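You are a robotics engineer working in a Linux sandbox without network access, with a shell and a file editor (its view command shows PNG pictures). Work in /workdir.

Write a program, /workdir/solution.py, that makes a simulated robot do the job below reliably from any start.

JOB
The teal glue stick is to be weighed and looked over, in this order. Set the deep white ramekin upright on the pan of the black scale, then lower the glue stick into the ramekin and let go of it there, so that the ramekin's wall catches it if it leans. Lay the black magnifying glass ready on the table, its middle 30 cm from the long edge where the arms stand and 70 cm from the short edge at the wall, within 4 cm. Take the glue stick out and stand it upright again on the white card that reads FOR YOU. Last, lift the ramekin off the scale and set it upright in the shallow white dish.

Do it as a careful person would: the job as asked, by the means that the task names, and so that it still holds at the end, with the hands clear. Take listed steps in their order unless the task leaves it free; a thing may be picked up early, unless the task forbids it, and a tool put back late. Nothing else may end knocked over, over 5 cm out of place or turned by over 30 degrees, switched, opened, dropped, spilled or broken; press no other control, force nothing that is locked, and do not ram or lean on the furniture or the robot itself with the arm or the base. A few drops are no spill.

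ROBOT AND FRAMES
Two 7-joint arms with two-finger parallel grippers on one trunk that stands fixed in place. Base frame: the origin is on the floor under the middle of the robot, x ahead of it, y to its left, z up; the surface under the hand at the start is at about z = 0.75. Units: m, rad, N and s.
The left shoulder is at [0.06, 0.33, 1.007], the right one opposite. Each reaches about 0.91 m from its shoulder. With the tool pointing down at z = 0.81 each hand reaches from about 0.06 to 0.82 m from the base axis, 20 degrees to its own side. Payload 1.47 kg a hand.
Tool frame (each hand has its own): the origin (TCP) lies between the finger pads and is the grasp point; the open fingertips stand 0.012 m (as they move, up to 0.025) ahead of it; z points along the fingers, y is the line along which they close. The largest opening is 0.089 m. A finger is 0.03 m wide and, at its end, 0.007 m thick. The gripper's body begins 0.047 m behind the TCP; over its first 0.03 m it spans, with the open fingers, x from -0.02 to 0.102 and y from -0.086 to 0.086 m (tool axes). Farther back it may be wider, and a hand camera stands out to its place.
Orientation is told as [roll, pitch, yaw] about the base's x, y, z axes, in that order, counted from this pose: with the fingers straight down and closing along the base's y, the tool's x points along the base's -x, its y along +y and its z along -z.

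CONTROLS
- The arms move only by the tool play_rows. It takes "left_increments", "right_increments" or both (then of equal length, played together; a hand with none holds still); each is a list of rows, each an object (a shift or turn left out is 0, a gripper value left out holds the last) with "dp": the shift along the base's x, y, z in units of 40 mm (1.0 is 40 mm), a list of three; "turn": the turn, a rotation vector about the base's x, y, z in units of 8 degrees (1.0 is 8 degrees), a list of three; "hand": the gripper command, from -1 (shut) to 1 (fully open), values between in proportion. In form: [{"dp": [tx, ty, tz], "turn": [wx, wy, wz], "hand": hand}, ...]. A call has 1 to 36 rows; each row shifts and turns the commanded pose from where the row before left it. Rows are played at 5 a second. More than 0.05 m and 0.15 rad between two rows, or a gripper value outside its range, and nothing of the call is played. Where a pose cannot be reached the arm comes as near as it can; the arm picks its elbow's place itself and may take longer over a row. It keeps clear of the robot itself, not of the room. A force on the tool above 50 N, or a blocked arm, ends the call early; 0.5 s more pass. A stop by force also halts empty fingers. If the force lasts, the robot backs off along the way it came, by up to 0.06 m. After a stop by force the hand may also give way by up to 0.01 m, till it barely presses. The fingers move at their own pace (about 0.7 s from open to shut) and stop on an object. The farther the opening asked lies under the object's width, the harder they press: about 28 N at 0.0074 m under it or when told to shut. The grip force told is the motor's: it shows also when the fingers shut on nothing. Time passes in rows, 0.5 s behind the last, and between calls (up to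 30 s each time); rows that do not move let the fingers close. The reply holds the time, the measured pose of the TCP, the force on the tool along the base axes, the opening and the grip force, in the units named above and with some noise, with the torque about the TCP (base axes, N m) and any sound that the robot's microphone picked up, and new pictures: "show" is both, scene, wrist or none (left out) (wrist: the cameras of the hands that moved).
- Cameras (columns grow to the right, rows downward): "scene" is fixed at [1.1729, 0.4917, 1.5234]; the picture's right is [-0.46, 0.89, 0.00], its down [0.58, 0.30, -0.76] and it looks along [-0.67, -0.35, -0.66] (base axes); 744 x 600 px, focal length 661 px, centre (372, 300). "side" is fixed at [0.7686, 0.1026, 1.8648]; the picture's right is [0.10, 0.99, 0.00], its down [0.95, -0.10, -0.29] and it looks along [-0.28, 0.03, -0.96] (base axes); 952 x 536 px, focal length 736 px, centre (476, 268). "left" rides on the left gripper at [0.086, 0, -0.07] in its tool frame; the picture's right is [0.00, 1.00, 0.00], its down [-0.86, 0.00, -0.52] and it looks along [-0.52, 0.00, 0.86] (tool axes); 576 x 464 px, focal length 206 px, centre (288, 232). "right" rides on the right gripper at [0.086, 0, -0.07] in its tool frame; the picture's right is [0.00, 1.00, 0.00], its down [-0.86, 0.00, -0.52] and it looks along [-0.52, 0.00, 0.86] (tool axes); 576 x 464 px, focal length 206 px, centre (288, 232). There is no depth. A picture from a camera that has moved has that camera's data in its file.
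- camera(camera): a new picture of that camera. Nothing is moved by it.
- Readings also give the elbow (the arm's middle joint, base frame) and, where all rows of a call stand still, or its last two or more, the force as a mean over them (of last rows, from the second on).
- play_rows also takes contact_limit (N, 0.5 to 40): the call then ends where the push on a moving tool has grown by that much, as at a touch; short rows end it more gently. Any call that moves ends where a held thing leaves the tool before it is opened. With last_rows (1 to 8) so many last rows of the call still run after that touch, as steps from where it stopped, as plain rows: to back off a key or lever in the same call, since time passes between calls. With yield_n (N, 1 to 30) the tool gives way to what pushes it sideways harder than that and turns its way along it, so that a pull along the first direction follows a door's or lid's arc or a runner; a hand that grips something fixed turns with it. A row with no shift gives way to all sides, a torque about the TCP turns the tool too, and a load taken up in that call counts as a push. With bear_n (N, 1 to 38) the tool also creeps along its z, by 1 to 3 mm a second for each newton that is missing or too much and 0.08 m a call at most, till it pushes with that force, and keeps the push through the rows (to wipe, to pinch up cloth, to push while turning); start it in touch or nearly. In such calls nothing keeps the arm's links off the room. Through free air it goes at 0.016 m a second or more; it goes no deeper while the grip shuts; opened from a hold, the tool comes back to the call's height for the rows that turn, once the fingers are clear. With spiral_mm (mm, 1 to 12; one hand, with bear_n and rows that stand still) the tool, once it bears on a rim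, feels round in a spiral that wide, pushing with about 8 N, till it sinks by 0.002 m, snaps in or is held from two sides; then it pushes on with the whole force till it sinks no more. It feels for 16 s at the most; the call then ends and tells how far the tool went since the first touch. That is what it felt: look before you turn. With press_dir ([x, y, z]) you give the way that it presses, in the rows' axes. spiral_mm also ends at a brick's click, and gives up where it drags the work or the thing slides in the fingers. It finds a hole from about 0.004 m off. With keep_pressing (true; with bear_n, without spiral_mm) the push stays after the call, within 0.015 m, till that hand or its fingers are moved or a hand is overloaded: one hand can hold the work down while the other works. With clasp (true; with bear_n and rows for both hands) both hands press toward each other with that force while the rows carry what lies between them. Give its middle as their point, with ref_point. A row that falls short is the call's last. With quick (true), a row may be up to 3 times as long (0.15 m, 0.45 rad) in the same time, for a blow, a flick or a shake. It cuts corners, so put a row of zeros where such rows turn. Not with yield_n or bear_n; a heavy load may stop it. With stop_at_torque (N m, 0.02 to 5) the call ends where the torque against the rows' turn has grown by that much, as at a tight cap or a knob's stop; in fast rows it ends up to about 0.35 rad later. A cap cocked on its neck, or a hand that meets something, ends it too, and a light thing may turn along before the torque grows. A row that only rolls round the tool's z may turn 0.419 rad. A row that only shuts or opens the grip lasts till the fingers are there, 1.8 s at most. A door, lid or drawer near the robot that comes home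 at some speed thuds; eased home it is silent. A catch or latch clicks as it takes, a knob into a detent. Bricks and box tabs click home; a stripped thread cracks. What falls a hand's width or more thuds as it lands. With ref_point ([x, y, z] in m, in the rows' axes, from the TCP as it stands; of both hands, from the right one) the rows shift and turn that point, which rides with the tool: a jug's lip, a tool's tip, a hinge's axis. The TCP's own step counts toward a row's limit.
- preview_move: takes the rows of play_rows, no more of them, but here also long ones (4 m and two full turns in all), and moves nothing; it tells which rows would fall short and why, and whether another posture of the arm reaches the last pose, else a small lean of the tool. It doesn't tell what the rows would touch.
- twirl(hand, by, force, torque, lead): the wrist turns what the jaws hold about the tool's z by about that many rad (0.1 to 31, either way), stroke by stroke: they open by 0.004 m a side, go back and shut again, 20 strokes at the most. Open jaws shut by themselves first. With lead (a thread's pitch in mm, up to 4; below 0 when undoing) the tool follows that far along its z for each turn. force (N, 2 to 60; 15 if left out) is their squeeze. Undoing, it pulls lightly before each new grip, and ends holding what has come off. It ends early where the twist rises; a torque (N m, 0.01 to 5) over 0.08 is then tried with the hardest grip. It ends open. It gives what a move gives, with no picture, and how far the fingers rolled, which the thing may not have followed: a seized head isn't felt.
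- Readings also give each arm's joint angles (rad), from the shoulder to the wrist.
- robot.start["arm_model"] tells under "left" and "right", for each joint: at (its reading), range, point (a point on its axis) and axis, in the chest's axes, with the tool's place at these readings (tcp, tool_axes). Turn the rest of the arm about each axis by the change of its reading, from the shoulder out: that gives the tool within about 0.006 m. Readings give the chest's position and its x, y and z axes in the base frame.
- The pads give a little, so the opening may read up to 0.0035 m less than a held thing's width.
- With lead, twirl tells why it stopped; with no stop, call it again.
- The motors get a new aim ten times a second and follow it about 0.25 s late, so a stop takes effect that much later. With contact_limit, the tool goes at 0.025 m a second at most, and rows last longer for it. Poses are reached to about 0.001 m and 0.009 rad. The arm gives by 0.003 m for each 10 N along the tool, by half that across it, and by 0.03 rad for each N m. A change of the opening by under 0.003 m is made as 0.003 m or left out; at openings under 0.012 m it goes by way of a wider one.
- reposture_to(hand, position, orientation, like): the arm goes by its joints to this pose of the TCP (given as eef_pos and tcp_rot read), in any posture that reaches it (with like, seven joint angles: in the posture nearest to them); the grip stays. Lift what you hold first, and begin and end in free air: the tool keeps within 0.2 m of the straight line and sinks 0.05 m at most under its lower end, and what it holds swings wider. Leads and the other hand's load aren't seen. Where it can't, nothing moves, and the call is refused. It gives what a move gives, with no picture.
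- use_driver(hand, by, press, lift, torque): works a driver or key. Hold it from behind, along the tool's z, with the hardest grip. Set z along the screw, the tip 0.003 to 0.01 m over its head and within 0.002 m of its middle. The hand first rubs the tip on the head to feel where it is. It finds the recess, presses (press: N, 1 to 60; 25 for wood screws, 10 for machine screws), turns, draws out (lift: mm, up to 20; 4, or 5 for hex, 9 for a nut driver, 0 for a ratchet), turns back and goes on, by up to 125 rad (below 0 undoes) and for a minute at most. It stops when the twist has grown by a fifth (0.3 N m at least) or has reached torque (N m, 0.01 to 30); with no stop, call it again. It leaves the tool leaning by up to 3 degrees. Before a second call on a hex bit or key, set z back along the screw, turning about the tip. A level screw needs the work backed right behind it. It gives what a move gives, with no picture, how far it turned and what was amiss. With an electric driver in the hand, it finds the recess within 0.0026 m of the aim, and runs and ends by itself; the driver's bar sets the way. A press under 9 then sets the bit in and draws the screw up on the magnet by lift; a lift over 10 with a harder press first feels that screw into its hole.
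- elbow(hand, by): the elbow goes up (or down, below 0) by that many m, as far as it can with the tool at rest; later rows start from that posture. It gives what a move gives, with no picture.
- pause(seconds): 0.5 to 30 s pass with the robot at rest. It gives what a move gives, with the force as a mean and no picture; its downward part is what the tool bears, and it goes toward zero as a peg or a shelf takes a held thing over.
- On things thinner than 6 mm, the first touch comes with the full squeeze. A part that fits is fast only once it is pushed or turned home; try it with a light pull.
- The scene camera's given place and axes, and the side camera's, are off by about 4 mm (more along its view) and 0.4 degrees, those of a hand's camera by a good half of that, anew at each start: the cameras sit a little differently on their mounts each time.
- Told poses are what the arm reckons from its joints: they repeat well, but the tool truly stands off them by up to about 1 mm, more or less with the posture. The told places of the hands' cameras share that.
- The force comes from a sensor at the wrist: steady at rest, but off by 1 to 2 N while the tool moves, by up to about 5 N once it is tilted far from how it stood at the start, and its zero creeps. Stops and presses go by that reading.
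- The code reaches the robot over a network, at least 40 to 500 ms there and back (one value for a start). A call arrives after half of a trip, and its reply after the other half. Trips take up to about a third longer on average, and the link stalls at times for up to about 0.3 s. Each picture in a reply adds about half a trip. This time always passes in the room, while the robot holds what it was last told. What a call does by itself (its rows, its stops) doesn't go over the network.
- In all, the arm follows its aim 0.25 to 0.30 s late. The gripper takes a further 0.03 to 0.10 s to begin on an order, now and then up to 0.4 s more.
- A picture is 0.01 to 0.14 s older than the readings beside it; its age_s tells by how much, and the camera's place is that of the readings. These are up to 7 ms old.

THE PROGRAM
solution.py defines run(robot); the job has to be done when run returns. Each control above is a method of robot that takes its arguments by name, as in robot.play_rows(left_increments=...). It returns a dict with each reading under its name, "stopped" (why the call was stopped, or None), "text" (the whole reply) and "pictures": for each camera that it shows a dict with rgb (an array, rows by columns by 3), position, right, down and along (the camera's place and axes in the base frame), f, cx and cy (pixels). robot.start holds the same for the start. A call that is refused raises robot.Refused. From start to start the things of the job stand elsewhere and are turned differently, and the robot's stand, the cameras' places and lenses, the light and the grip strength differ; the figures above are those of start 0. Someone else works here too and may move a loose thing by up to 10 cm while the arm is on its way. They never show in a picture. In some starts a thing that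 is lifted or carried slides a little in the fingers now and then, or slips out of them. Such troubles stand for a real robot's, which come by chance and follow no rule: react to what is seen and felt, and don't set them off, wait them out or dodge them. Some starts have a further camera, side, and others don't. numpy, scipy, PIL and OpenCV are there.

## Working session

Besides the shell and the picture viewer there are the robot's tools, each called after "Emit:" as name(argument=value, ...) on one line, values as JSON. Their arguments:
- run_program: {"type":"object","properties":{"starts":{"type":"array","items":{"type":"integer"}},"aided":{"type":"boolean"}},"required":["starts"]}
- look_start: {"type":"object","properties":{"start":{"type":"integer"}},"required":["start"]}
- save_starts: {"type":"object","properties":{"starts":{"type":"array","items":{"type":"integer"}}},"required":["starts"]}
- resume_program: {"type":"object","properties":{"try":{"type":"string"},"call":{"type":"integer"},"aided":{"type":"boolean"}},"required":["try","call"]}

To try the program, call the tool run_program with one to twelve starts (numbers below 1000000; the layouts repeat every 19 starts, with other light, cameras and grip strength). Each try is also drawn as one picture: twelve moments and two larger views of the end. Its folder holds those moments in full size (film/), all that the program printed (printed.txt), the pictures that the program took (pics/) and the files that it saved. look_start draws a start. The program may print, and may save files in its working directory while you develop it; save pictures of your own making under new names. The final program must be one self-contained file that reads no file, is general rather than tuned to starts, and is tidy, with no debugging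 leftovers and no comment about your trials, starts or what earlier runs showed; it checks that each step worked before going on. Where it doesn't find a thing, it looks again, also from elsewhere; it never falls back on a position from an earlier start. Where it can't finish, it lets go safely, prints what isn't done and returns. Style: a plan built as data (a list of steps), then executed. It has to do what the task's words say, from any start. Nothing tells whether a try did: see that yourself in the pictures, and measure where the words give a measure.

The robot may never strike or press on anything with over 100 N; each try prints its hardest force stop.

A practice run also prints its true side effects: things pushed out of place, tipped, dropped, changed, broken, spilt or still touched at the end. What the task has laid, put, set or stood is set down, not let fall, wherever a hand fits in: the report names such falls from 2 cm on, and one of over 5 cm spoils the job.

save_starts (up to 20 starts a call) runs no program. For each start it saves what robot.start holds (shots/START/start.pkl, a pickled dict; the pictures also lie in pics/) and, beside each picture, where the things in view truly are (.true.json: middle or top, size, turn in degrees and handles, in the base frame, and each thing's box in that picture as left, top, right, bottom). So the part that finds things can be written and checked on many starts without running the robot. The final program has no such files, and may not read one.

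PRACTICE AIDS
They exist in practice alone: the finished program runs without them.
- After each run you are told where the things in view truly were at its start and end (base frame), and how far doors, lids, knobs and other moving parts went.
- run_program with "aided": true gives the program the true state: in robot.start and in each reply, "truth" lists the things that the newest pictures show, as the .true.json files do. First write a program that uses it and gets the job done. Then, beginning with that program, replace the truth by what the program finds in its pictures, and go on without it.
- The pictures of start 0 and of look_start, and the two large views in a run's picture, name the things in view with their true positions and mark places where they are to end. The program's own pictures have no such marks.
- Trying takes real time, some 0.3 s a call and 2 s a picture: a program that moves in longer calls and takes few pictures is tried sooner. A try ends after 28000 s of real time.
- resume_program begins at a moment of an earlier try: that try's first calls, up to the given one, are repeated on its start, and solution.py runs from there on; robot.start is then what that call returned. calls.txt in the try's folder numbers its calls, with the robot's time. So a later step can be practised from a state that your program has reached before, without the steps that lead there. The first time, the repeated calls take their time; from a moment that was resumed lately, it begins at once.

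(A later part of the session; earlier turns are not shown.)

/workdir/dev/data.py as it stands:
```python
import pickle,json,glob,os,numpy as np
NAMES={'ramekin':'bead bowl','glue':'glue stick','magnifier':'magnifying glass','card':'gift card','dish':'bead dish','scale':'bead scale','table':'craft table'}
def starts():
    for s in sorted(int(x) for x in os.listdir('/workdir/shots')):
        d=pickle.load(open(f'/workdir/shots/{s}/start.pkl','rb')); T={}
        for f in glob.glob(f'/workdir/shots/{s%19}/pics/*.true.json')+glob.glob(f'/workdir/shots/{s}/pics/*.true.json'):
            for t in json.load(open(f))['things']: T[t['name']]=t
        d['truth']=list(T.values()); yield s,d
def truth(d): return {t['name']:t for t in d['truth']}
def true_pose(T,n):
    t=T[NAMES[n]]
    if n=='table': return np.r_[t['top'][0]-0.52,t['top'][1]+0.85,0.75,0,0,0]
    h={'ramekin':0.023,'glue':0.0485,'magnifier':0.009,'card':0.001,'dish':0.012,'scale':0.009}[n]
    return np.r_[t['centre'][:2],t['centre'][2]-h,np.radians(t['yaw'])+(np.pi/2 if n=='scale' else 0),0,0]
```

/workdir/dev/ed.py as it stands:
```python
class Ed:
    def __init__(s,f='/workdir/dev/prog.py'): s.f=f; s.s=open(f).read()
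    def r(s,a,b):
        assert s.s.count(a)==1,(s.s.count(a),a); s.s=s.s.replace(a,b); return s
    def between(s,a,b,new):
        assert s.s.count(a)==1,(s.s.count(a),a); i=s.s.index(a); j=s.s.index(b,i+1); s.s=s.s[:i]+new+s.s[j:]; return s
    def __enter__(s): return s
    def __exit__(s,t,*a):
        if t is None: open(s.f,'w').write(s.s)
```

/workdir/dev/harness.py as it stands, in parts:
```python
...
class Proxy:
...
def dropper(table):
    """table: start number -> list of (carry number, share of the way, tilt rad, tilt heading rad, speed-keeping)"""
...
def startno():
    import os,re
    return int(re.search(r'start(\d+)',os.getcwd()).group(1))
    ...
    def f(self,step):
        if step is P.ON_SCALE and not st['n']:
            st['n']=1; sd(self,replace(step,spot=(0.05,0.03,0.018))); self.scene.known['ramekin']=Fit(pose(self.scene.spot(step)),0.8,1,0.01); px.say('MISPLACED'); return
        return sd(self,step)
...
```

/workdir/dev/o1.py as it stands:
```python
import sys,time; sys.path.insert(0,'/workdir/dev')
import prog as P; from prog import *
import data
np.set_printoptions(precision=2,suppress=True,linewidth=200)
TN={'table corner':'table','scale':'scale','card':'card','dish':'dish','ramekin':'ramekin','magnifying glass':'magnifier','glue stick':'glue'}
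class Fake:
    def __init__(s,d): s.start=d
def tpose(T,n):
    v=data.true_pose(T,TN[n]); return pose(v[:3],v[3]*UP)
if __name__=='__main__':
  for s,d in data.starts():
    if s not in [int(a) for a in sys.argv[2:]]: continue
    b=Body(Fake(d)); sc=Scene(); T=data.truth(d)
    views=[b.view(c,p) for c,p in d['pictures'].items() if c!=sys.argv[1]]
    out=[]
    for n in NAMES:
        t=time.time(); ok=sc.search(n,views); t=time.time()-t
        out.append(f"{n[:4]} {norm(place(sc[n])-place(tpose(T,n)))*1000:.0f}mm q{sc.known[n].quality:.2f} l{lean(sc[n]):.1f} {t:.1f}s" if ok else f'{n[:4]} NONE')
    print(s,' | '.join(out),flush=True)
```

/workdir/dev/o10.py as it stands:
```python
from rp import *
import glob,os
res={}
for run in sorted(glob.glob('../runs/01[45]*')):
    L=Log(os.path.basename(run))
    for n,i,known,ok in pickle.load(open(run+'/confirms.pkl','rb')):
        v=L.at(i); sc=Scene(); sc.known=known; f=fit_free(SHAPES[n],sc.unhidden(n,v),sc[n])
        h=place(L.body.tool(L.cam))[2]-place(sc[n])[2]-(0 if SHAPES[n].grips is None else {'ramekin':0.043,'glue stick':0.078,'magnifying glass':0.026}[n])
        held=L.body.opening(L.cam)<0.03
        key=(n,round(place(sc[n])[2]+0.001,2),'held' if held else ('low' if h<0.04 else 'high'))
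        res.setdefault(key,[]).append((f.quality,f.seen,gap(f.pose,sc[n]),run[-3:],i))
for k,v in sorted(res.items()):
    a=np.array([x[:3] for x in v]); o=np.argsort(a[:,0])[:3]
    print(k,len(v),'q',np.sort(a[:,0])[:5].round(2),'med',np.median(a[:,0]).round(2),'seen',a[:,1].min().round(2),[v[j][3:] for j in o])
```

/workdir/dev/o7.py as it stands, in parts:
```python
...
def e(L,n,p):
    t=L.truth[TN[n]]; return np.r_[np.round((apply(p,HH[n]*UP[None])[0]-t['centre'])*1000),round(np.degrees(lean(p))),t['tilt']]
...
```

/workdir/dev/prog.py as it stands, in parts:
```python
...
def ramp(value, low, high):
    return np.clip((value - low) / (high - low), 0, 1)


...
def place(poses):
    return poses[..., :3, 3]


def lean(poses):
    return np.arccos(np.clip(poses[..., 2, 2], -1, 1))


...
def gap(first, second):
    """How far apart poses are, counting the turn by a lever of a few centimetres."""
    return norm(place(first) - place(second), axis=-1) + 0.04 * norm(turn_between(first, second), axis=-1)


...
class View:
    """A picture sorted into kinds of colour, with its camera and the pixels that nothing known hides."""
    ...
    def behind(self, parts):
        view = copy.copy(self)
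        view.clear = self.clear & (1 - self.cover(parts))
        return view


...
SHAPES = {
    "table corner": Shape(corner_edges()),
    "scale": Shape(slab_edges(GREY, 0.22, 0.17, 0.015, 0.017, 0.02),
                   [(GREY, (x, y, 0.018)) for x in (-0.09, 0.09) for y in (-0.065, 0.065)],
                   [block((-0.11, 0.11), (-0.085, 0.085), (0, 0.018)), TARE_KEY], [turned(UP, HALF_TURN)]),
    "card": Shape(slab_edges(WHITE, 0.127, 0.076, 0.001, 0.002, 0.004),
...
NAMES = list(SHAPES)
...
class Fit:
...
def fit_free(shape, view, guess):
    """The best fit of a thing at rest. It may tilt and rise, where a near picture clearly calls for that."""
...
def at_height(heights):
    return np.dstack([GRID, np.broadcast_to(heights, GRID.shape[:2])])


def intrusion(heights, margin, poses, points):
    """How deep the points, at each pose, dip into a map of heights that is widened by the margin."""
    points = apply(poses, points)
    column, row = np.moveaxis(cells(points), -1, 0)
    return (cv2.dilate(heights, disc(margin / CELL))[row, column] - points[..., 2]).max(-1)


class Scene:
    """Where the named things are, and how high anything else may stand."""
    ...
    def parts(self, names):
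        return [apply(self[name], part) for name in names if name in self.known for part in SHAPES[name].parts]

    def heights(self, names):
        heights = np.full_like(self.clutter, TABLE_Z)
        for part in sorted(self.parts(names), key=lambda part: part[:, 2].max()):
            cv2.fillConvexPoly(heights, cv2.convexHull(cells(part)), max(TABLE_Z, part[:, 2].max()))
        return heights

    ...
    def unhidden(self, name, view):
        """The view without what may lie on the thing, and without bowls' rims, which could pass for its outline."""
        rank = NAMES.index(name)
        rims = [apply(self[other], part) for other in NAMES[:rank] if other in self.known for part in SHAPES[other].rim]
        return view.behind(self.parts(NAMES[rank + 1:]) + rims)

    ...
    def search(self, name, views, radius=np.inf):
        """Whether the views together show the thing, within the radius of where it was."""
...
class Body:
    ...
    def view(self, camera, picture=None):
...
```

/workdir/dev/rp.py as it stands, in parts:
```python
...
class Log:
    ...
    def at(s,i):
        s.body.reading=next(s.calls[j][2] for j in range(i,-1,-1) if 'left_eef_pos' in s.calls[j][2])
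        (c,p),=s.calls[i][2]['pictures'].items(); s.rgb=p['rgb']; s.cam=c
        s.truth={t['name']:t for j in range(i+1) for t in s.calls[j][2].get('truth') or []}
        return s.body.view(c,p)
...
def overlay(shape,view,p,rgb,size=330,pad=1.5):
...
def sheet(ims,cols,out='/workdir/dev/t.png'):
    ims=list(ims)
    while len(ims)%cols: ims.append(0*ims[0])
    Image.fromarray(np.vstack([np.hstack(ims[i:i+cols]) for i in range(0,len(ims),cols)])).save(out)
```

View /workdir/runs/016_start214/film.png

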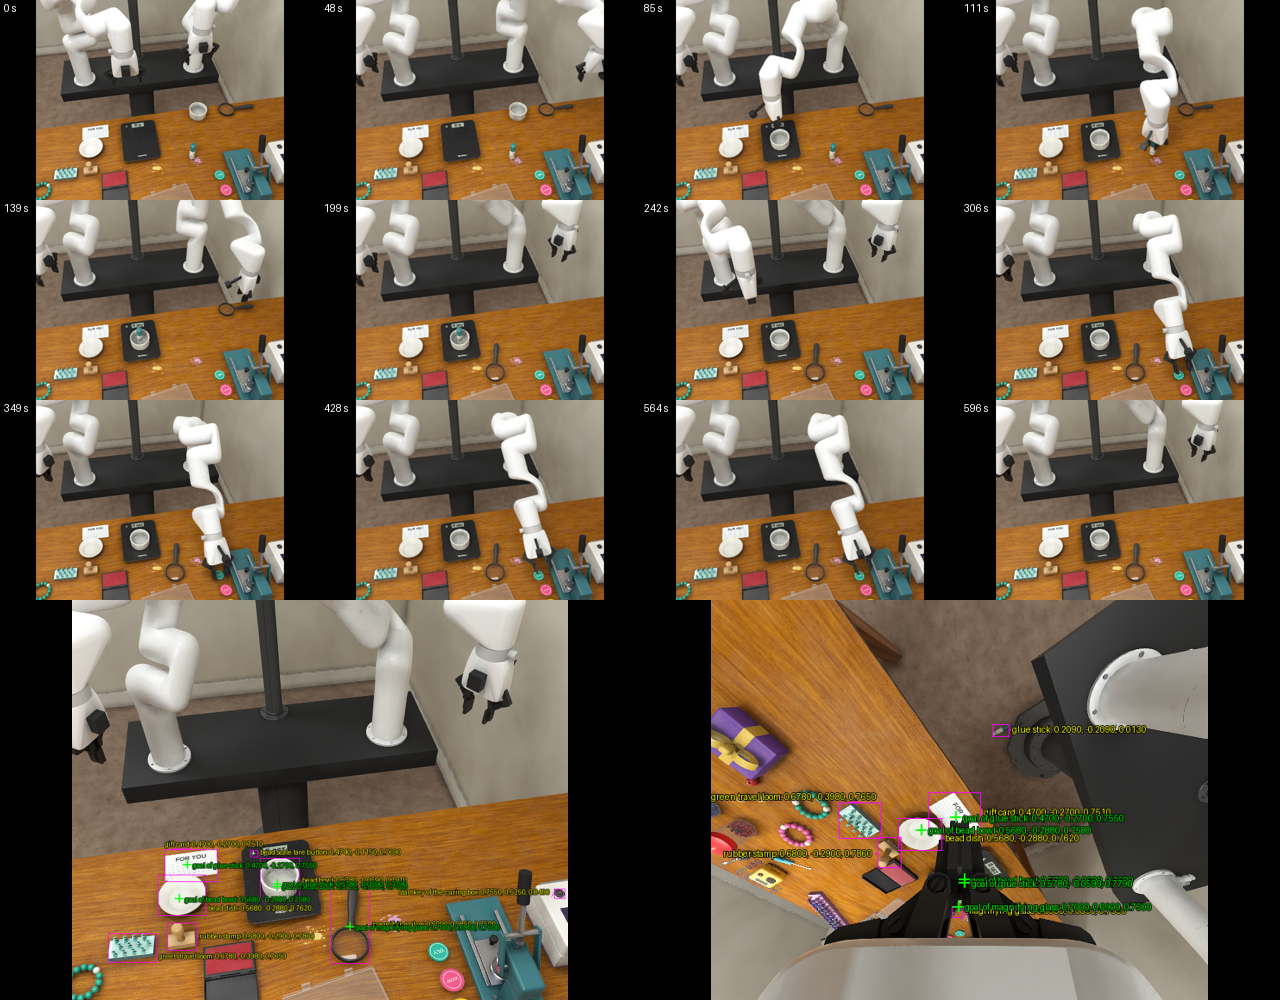

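```bash
cd /workdir/dev; cat > o12.py <<'E'
from rp import *
import glob,os
ims=[]
for run in sys.argv[2:]:
    L=Log(os.path.basename(run)); C=L.calls
    views=[];rgbs=[]
    for c,p in C[0][2]['pictures'].items(): views.append(L.body.view(c,p)); rgbs.append(p['rgb'])
    for i in range(4,9):
        if C[i][0]=='camera': views.append(L.at(i)); rgbs.append(L.rgb)
    known=pickle.load(open(run+'/confirms.pkl','rb'))[0][2]
    for n in sys.argv[1].split(','):
        n=[x for x in NAMES if x.startswith(n)][0]
        sc=Scene(); sc.known=dict(known); parts=[np.vstack([q+d for d in 0.012*np.vstack([np.eye(3),-np.eye(3)])]) for q in sc.parts([n])]; del sc.known[n]
        vs=[v.behind(parts) for v in views]
        if sc.search(n,vs):
            fits=[fit_free(SHAPES[n],sc.unhidden(n,v),sc[n]) for v in vs]; j=int(np.argmax([f.evidence/f.doubt*f.fair for f in fits]))
            print(run[-3:],n,place(sc[n]),round(float(lean(sc[n])),1),'ev',round(sum(max(f.evidence,-0.15) for f in fits),2),[round(float(f.quality),2) for f in fits],flush=True)
            ims.append(overlay(SHAPES[n],vs[j],fits[j].pose,rgbs[j],size=250,pad=2))
if ims: sheet(ims,5,f'/workdir/dev/fp_{sys.argv[1][:4]}.png')
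E
(timeout 570 python o12.py glue ../runs/01[45]* > fp1.out 2>&1 &); timeout 570 python o12.py rame,magn ../runs/01[45]* > fp2.out 2>&1; sleep 5; cat fp1.out fp2.out
```

```text
190 glue stick [ 0.951 -0.536  0.75 ] 0.0 ev 0.23 [0.0, 0.0, 0.6, 0.52, 0.0, 0.39, 0.0, 0.52]
191 glue stick [0.838 0.358 0.762] 1.4 ev 0.43 [0.51, 0.36, 0.57, 0.54, 0.52, 0.0, 0.0, 0.55]
192 glue stick [0.771 0.208 0.771] 1.6 ev 0.9 [0.66, 0.63, 0.43, 0.64, 0.66, 0.45, 0.0, 0.65]
193 glue stick [0.862 0.367 0.762] 1.4 ev 0.49 [0.56, 0.44, 0.39, 0.59, 0.57, 0.28, 0.0, 0.6]
194 glue stick [0.735 0.22  0.77 ] 1.8 ev 0.84 [0.62, 0.46, 0.58, 0.6, 0.62, 0.45, 0.0, 0.61]
195 glue stick [0.868 0.279 0.762] 1.6 ev 0.65 [0.89, 0.0, 0.46, 0.55, 0.9, 0.44, 0.0, 0.55]
196 glue stick [0.796 0.341 0.762] 1.8 ev 0.72 [0.63, 0.46, 0.0, 0.58, 0.63, 0.11, 0.0, 0.58]
197 glue stick [0.869 0.317 0.762] 1.6 ev 0.67 [0.64, 0.41, 0.51, 0.52, 0.64, 0.0, 0.0, 0.52]
198 glue stick [0.722 0.456 0.762] 1.8 ev 0.56 [0.54, 0.47, 0.27, 0.52, 0.54, 0.86, 0.0, 0.53]
199 glue stick [0.861 0.294 0.762] 1.6 ev 0.99 [0.61, 0.87, 0.49, 0.57, 0.62, 0.91, 0.0, 0.57]
200 glue stick [0.88  0.28  0.762] 1.8 ev 0.73 [0.73, 0.28, 0.49, 0.62, 0.73, 0.92, 0.0, 0.63]
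201 glue stick [0.883 0.253 0.762] 1.6 ev 0.99 [0.67, 0.52, 0.48, 0.55, 0.68, 0.6, 0.0, 0.57]
202 glue stick [0.869 0.371 0.762] 1.6 ev 0.4 [0.39, 0.47, 0.5, 0.57, 0.39, 0.0, 0.0, 0.58]
203 glue stick [0.817 0.253 0.762] 1.6 ev 0.78 [0.6, 0.55, 0.45, 0.52, 0.61, 0.48, 0.0, 0.54]
204 glue stick [0.828 0.361 0.762] 1.8 ev 0.42 [0.0, 0.57, 0.49, 0.65, 0.0, 0.0, 0.0, 0.59]
205 glue stick [0.837 0.313 0.762] 1.6 ev 0.96 [0.64, 0.47, 0.5, 0.62, 0.64, 0.0, 0.0, 0.62]
206 glue stick [0.814 0.353 0.762] 1.6 ev 1.02 [0.68, 0.53, 0.53, 0.57, 0.69, 0.59, 0.0, 0.59]
207 glue stick [0.837 0.358 0.762] 1.8 ev 0.36 [0.28, 0.61, 0.43, 0.6, 0.28, 0.0, 0.0, 0.6]
208 glue stick [0.846 0.311 0.762] 1.4 ev 0.87 [0.91, 0.91, 0.42, 0.6, 0.92, 0.85, 0.0, 0.61]
```

View /workdir/dev/fp_glue.png

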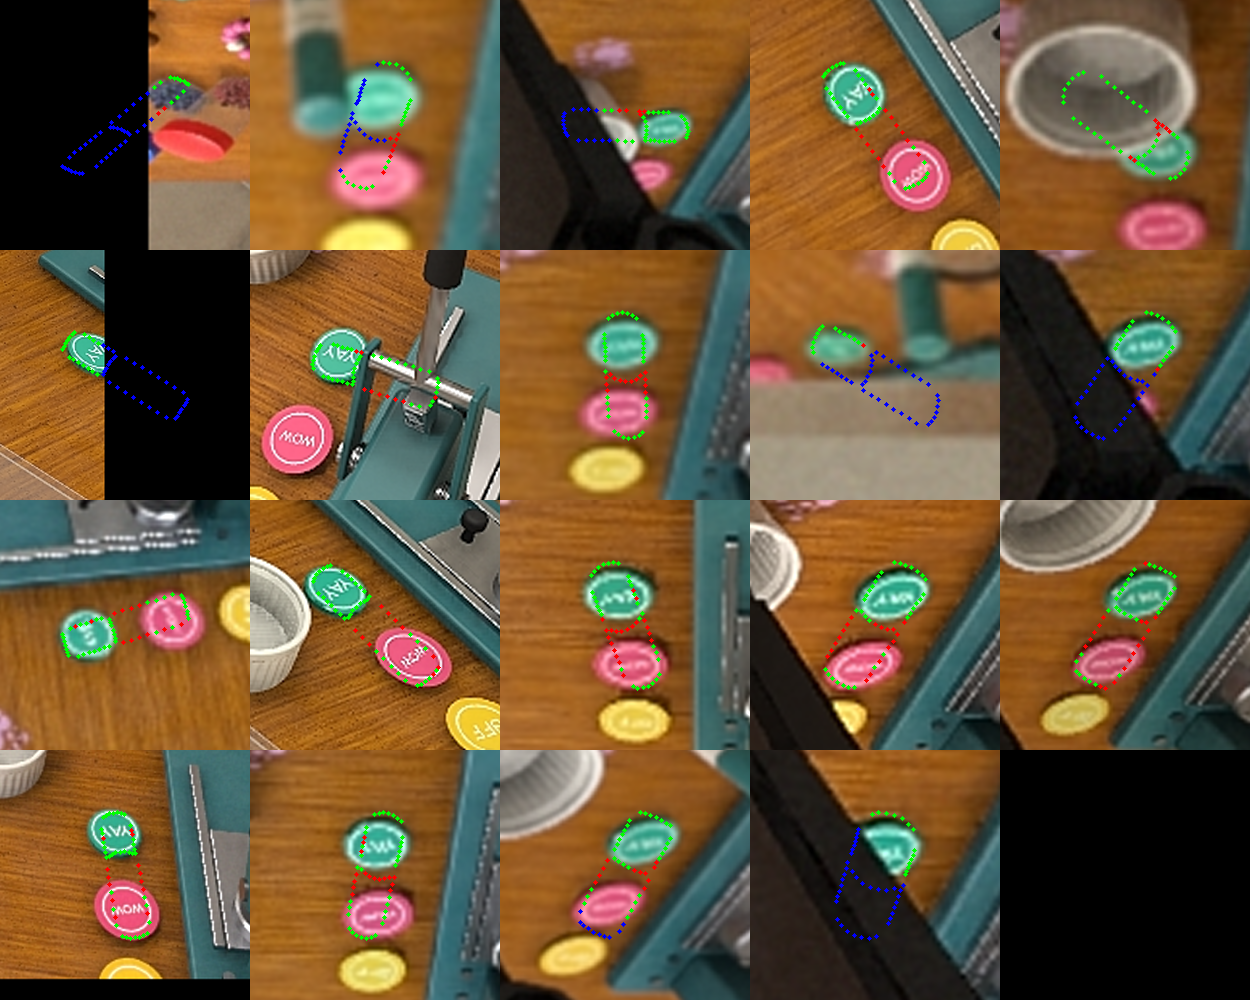

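```bash
cd /workdir/dev; cat fp2.out; pgrep -fa o12; python - <<'E'
from ed import Ed
with Ed() as e:
    e.r('''        grey = ramp(warm, 0.38, 0.2) * (1 - teal)
''','''        pink = ramp((np.minimum(red, blue) - green) / (green + 12), 0.08, 0.2)
        grey = ramp(warm, 0.38, 0.2) * (1 - teal) * (1 - pink)
''')
E
python - <<'E'
import pickle,numpy as np,cv2,glob
from rp import *
ims=[]
for run in ['015_start208','014_start197','015_start202','014_start193']:
    L=Log(run)
    for c in ('scene','left'):
        p=L.calls[0][2]['pictures'][c]; r,g,b=cv2.split(cv2.GaussianBlur(p['rgb'].astype(np.float32),(0,0),0.7))
        pk=ramp((np.minimum(r,b)-g)/(g+12),0.08,0.2); v=View(c,p)
        im=p['rgb'].copy(); im[pk>0.5]=(0,0,255); 
        ims.append(cv2.resize(im,(400,320)))
sheet(ims,4)
E
```

```text
(no output)
```

View /workdir/dev/t.png

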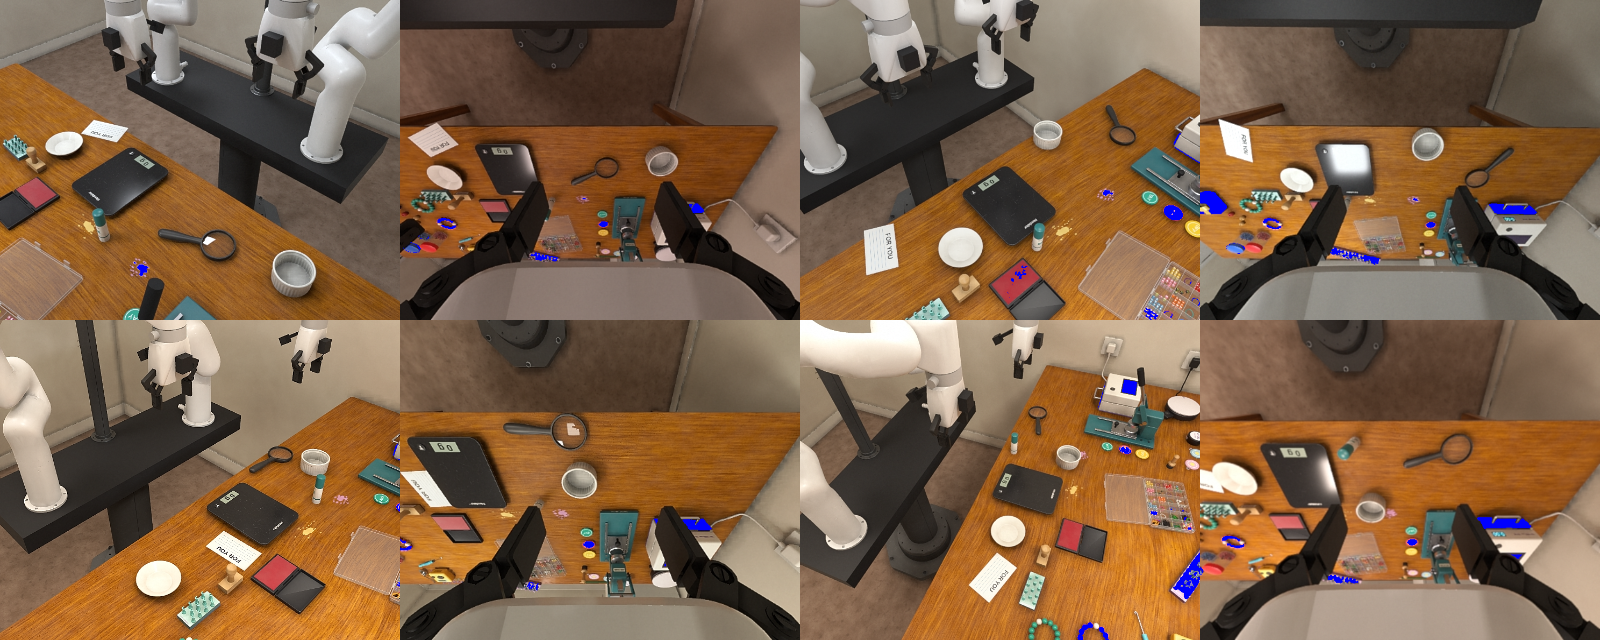

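```bash
cd /workdir/dev; python - <<'E'
from ed import Ed
with Ed() as e:
    e.r('''    good, kinds = good[seen > 0], shape.outline[seen > 0, -1]
    quality = min([good.sum() / max(len(good), 1)] + [good[kinds == kind].mean() + 0.28 for kind in set(kinds)])
    return Fit(found, quality, seen.mean(), view.doubt * norm(place(found) - view.eye))
''','''    colours = [shape.outline[:, -1] == kind for kind in set(shape.outline[:, -1])]
    share = min([seen.mean()] + [2 * seen[these].mean() for these in colours])
    quality = min([good[seen > 0].mean()] + [good[these & (seen > 0)].mean() + 0.28 for these in colours]) if share else 0
    return Fit(found, quality, share, view.doubt * norm(place(found) - view.eye))
''')
    e.r('''    quality: float  # of the outline that is in sight; each of its colours has to show
    seen: float  # share of the outline that is in sight
''','''    quality: float  # of the outline that is in sight; each of its colours has to match
    seen: float  # share of the outline that is in sight; each of its colours has to show
''')
    e.r('''        places = at_height(self.heights(NAMES[:NAMES.index(name)] if shape.grips is not None else [])).reshape(-1, 3)
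''','''        ground = self.heights(NAMES[:NAMES.index(name)] if shape.grips is not None else [])
        places, spine = at_height(ground).reshape(-1, 3), np.linspace(shape.marks[0][1], shape.marks[-1][1], 12)
''')
    e.r('''                    if fit.fair and all(gap(fit.pose, other) > 0.015 for other, _ in guesses):
''','''                    new = all(gap(fit.pose, other) > 0.015 for other, _ in guesses)
                    if new and fit.fair and intrusion(ground, 0, fit.pose, spine) < 0.008:
''')
    e.r('''    quality = min([good[seen > 0].mean()] + [good[these & (seen > 0)].mean() + 0.28 for these in colours]) if share else 0
''','''    means = [(good * seen)[these].sum() / max(seen[these].sum(), 1) for these in colours]
    quality = min((good * seen).sum() / max(seen.sum(), 1), min(means) + 0.28)
''')
E
rm fp_glue.png; (timeout 570 python o12.py glue ../runs/01[45]* > fp1.out 2>&1 &); python o7.py; python o10.py; sleep 20; cat fp1.out
```

```text
('glue stick', 0.8) 44 max err [2.2 0.  0. ] q [0.63 0.66 0.82] seen 1.0
('glue stick', 0.82) 46 max err [2.2 0.  0. ] q [0.57 0.59 0.64] seen 0.86
('ramekin', 0.77) 35 max err [2. 0. 0.] q [0.72 0.78 0.82] seen 0.62
('ramekin', 0.79) 76 max err [3.6 0.  0. ] q [0.67 0.73 0.83] seen 0.47
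013_start7 (135, 136, 137) True [-0.  3.  2. 19. 22.] 0.72 0.7
013_start7 (173, 174, 175) True [-0.  3.  1. 20. 22.] 0.73 0.6
010_start7 (141, 142, 143, 144) True [-0.  2.  2. 18. 21.] 0.71 1.4
013_start18 (81, 82, 83) True [ 1.  0.  2. 57. 60.] 0.75 1.4
010_start6 (116, 117, 118, 119) True [ -2.  -1.  -4. 103. 103.] 0.84 2.1
('card', np.float64(0.75), 'held') 19 q [0.92 0.93 0.94 0.94 0.94] med 0.94 seen 0.72 [('208', 109), ('202', 108), ('193', 103)]
('card', np.float64(0.75), 'high') 19 q [0.91 0.93 0.93 0.93 0.93] med 0.94 seen 0.82 [('202', 116), ('206', 111), ('193', 111)]
('dish', np.float64(0.75), 'held') 19 q [0.89 0.89 0.89 0.89 0.9 ] med 0.91 seen 0.48 [('206', 128), ('205', 128), ('202', 133)]
('dish', np.float64(0.75), 'high') 19 q [0.8  0.8  0.8  0.81 0.82] med 0.86 seen 0.48 [('191', 145), ('190', 150), ('207', 135)]
('glue stick', np.float64(0.75), 'high') 57 q [0.6  0.61 0.63 0.63 0.64] med 0.81 seen 1.0 [('191', 120), ('193', 111), ('204', 111)]
('glue stick', np.float64(0.75), 'low') 19 q [0.77 0.8  0.81 0.82 0.84] med 0.86 seen 1.0 [('203', 44), ('199', 44), ('196', 45)]
('glue stick', np.float64(0.77), 'high') 2 q [0.63 0.65] med 0.64 seen 0.94 [('199', 95), ('199', 98)]
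('glue stick', np.float64(0.77), 'low') 1 q [0.67] med 0.67 seen 0.96 [('199', 101)]
('glue stick', np.float64(0.78), 'high') 55 q [0.54 0.56 0.56 0.59 0.6 ] med 0.64 seen 0.86 [('200', 59), ('208', 59), ('199', 58)]
('glue stick', np.float64(0.78), 'low') 18 q [0.68 0.69 0.69 0.69 0.69] med 0.7 seen 0.92 [('201', 96), ('195', 118), ('203', 111)]
('magnifying glass', np.float64(0.75), 'high') 67 q [0.06 0.13 0.67 0.67 0.67] med 0.71 seen 0.78 [('200', 73), ('190', 67), ('191', 66)]
('magnifying glass', np.float64(0.75), 'low') 22 q [0.53 0.59 0.6  0.62 0.62] med 0.63 seen 0.55 [('203', 79), ('191', 74), ('202', 70)]
('ramekin', np.float64(0.75), 'high') 40 q [0.1  0.8  0.8  0.8  0.81] med 0.84 seen 0.76 [('197', 16), ('194', 16), ('196', 16)]
('ramekin', np.float64(0.75), 'low') 19 q [0.71 0.72 0.75 0.77 0.78] med 0.8 seen 0.62 [('199', 19), ('195', 19), ('194', 19)]
('ramekin', np.float64(0.77), 'held') 19 q [0.78 0.82 0.83 0.83 0.83] med 0.85 seen 0.62 [('196', 51), ('194', 51), ('205', 51)]
('ramekin', np.float64(0.77), 'high') 95 q [0.68 0.7  0.7  0.72 0.73] med 0.84 seen 0.76 [('206', 136), ('195', 157), ('202', 141)]
('ramekin', np.float64(0.77), 'low') 19 q [0.72 0.73 0.74 0.75 0.76] med 0.78 seen 0.64 [('201', 121), ('195', 143), ('203', 136)]
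('scale', np.float64(0.75), 'held') 19 q [0.75 0.8  0.8  0.82 0.83] med 0.85 seen 0.55 [('198', 25), ('204', 25), ('199', 25)]
('scale', np.float64(0.75), 'high') 19 q [0.73 0.77 0.77 0.78 0.79] med 0.81 seen 0.82 [('199', 33), ('191', 33), ('198', 33)]
191 glue stick [0.777 0.436 0.762] 1.8 ev 0.52 [0.55, 0.28, 0.42, 0.55, 0.55, 0.0, 0.0, 0.55]
194 glue stick [0.719 0.216 0.762] 1.6 ev 0.48 [0.43, 0.28, 0.56, 0.63, 0.44, 0.28, 0.0, 0.63]
195 glue stick [0.778 0.338 0.762] 1.8 ev 0.34 [0.28, 0.18, 0.45, 0.59, 0.28, 0.28, 0.0, 0.59]
196 glue stick [0.796 0.341 0.762] 1.8 ev 0.72 [0.63, 0.46, 0.0, 0.58, 0.63, 0.11, 0.0, 0.58]
197 glue stick [0.781 0.393 0.762] 1.8 ev 0.37 [0.5, 0.43, 0.36, 0.55, 0.5, 0.0, 0.0, 0.55]
198 glue stick [0.72  0.429 0.762] 1.8 ev 0.5 [0.54, 0.47, 0.0, 0.52, 0.54, 0.28, 0.0, 0.53]
199 glue stick [0.778 0.383 0.762] 1.8 ev 0.29 [0.38, 0.45, 0.45, 0.56, 0.4, 0.77, 0.0, 0.55]
200 glue stick [0.799 0.336 0.762] 1.8 ev 0.31 [0.28, 0.46, 0.51, 0.55, 0.28, 0.28, 0.0, 0.55]
201 glue stick [0.842 0.206 0.762] 1.8 ev 0.45 [0.52, 0.28, 0.37, 0.61, 0.41, 0.62, 0.0, 0.62]
202 glue stick [0.79  0.432 0.762] 1.8 ev 0.34 [0.37, 0.48, 0.53, 0.56, 0.38, 0.0, 0.0, 0.55]
203 glue stick [0.731 0.342 0.762] 1.8 ev 0.57 [0.54, 0.44, 0.49, 0.57, 0.54, 0.37, 0.0, 0.56]
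```

```bash
cd /workdir/dev; while pgrep -f o12.py >/dev/null; do sleep 3; done; tail -n +12 fp1.out; ls fp_glue.png
```

```text
205 glue stick [0.737 0.377 0.762] 1.6 ev 0.59 [0.56, 0.36, 0.52, 0.54, 0.56, 0.0, 0.0, 0.55]
208 glue stick [ 0.668 -0.39   0.761] 1.0 ev 0.42 [0.49, 0.52, 0.47, 0.49, 0.49, 0.28, 0.0, 0.48]
fp_glue.png
```

View /workdir/dev/fp_glue.png

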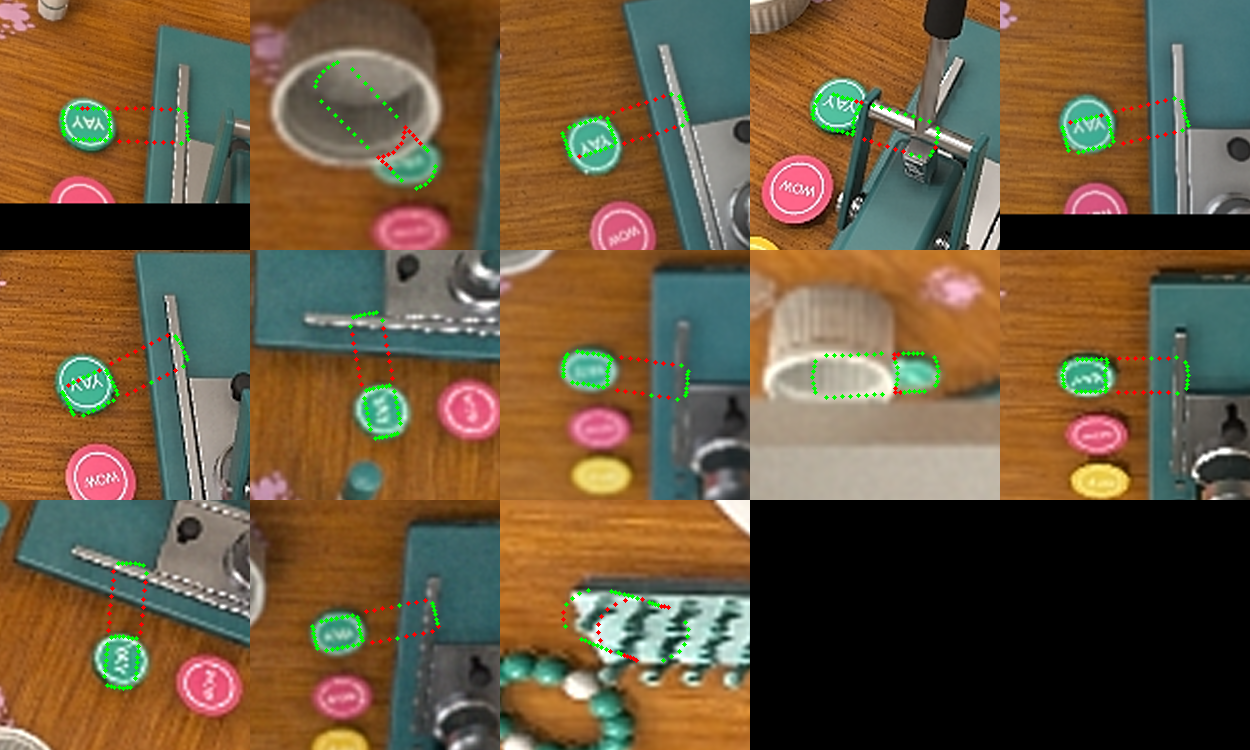

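```bash
cd /workdir/dev; python - <<'E'
from ed import Ed
with Ed() as e:
    e.between('''    means = [(good * seen)''','''    return Fit(found, quality, share''','''    worst = min(np.median(good[these & (seen > 0)]) for these in colours) if share else 0
    quality = min((good * seen).sum() / max(seen.sum(), 1), worst + 0.25)
''')
    e.r("shape.marks[-1][1], 12)","shape.marks[-1][1], 40)")
E
rm fp_glue.png; (timeout 570 python o12.py glue ../runs/01[45]* > fp1.out 2>&1 &); python o7.py; python o10.py | grep 'glue\|magn\|scale'; while pgrep -f o12.py >/dev/null; do sleep 3; done; cat fp1.out
```

```text
('glue stick', 0.8) 44 max err [2.2 0.  0. ] q [0.63 0.66 0.82] seen 1.0
('glue stick', 0.82) 46 max err [2.2 0.  0. ] q [0.57 0.59 0.64] seen 0.86
('ramekin', 0.77) 35 max err [2. 0. 0.] q [0.72 0.78 0.82] seen 0.62
('ramekin', 0.79) 76 max err [3.6 0.  0. ] q [0.67 0.73 0.83] seen 0.47
013_start7 (135, 136, 137) True [-0.  3.  2. 19. 22.] 0.72 0.7
013_start7 (173, 174, 175) True [-0.  3.  1. 20. 22.] 0.73 0.6
010_start7 (141, 142, 143, 144) True [-0.  2.  2. 18. 21.] 0.71 1.2
013_start18 (81, 82, 83) True [ 1.  0.  2. 57. 60.] 0.75 1.3
010_start6 (116, 117, 118, 119) True [ -2.  -1.  -4. 103. 103.] 0.84 1.7
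('glue stick', np.float64(0.75), 'high') 57 q [0.6  0.61 0.63 0.63 0.64] med 0.81 seen 1.0 [('191', 120), ('193', 111), ('204', 111)]
('glue stick', np.float64(0.75), 'low') 19 q [0.77 0.8  0.81 0.82 0.84] med 0.86 seen 1.0 [('203', 44), ('199', 44), ('196', 45)]
('glue stick', np.float64(0.77), 'high') 2 q [0.63 0.65] med 0.64 seen 0.94 [('199', 95), ('199', 98)]
('glue stick', np.float64(0.77), 'low') 1 q [0.67] med 0.67 seen 0.96 [('199', 101)]
('glue stick', np.float64(0.78), 'high') 55 q [0.54 0.56 0.56 0.59 0.6 ] med 0.64 seen 0.86 [('200', 59), ('208', 59), ('199', 58)]
('glue stick', np.float64(0.78), 'low') 18 q [0.68 0.69 0.69 0.69 0.69] med 0.7 seen 0.92 [('201', 96), ('195', 118), ('203', 111)]
('magnifying glass', np.float64(0.75), 'high') 67 q [0.06 0.13 0.67 0.67 0.67] med 0.71 seen 0.78 [('200', 73), ('190', 67), ('191', 66)]
('magnifying glass', np.float64(0.75), 'low') 22 q [0.53 0.59 0.6  0.62 0.62] med 0.63 seen 0.55 [('203', 79), ('191', 74), ('202', 70)]
('scale', np.float64(0.75), 'held') 19 q [0.75 0.8  0.8  0.82 0.83] med 0.85 seen 0.55 [('198', 25), ('204', 25), ('199', 25)]
('scale', np.float64(0.75), 'high') 19 q [0.73 0.77 0.77 0.78 0.79] med 0.81 seen 0.82 [('199', 33), ('191', 33), ('198', 33)]
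194 glue stick [0.719 0.216 0.762] 1.6 ev 0.48 [0.43, 0.25, 0.56, 0.63, 0.44, 0.25, 0.0, 0.63]
196 glue stick [0.769 0.327 0.761] 1.0 ev 0.33 [0.67, 0.17, 0.0, 0.33, 0.67, 0.0, 0.0, 0.33]
```

```bash
cd /workdir/dev; (timeout 570 python o1.py side $(seq 0 18) > a.out &) ; timeout 570 python o1.py side $(seq 19 37) > b.out; while pgrep -f o1.py >/dev/null; do sleep 2; done; cat a.out b.out | awk -F'|' '{s=$1; split(s,a," "); out=a[1]; for(i=2;i<=NF;i++){split($i,b," "); mm=b[2]+0; if(b[2]=="NONE"||mm>10) out=out" | "$i}; if(out!=a[1]) print out} END{print NR" starts"}'
cat > /workdir/solution.py <<'E'
import sys; sys.path.insert(0,'/workdir/dev')
import harness, prog as P
T={214:[(4,0.5,0.7,1.0)],230:[(4,0.4,0.15,0.0)],231:[(2,0.7,0.2,2.0)],232:[(4,0.7,0.25,-1.0)],233:[(2,0.3,0.25,-2.0)]}
def run(robot):
    s=harness.startno()
    harness.run(robot,harness.dropper(T),noside=s in (230,231))
E
```

```text
4 |  rame 23mm q0.71 l0.0 0.6s 
18 |  glue 15mm q0.81 l0.0 2.3s
24 |  glue 12mm q0.79 l0.0 2.5s
37 |  glue 13mm q0.91 l0.0 2.4s
38 starts
```

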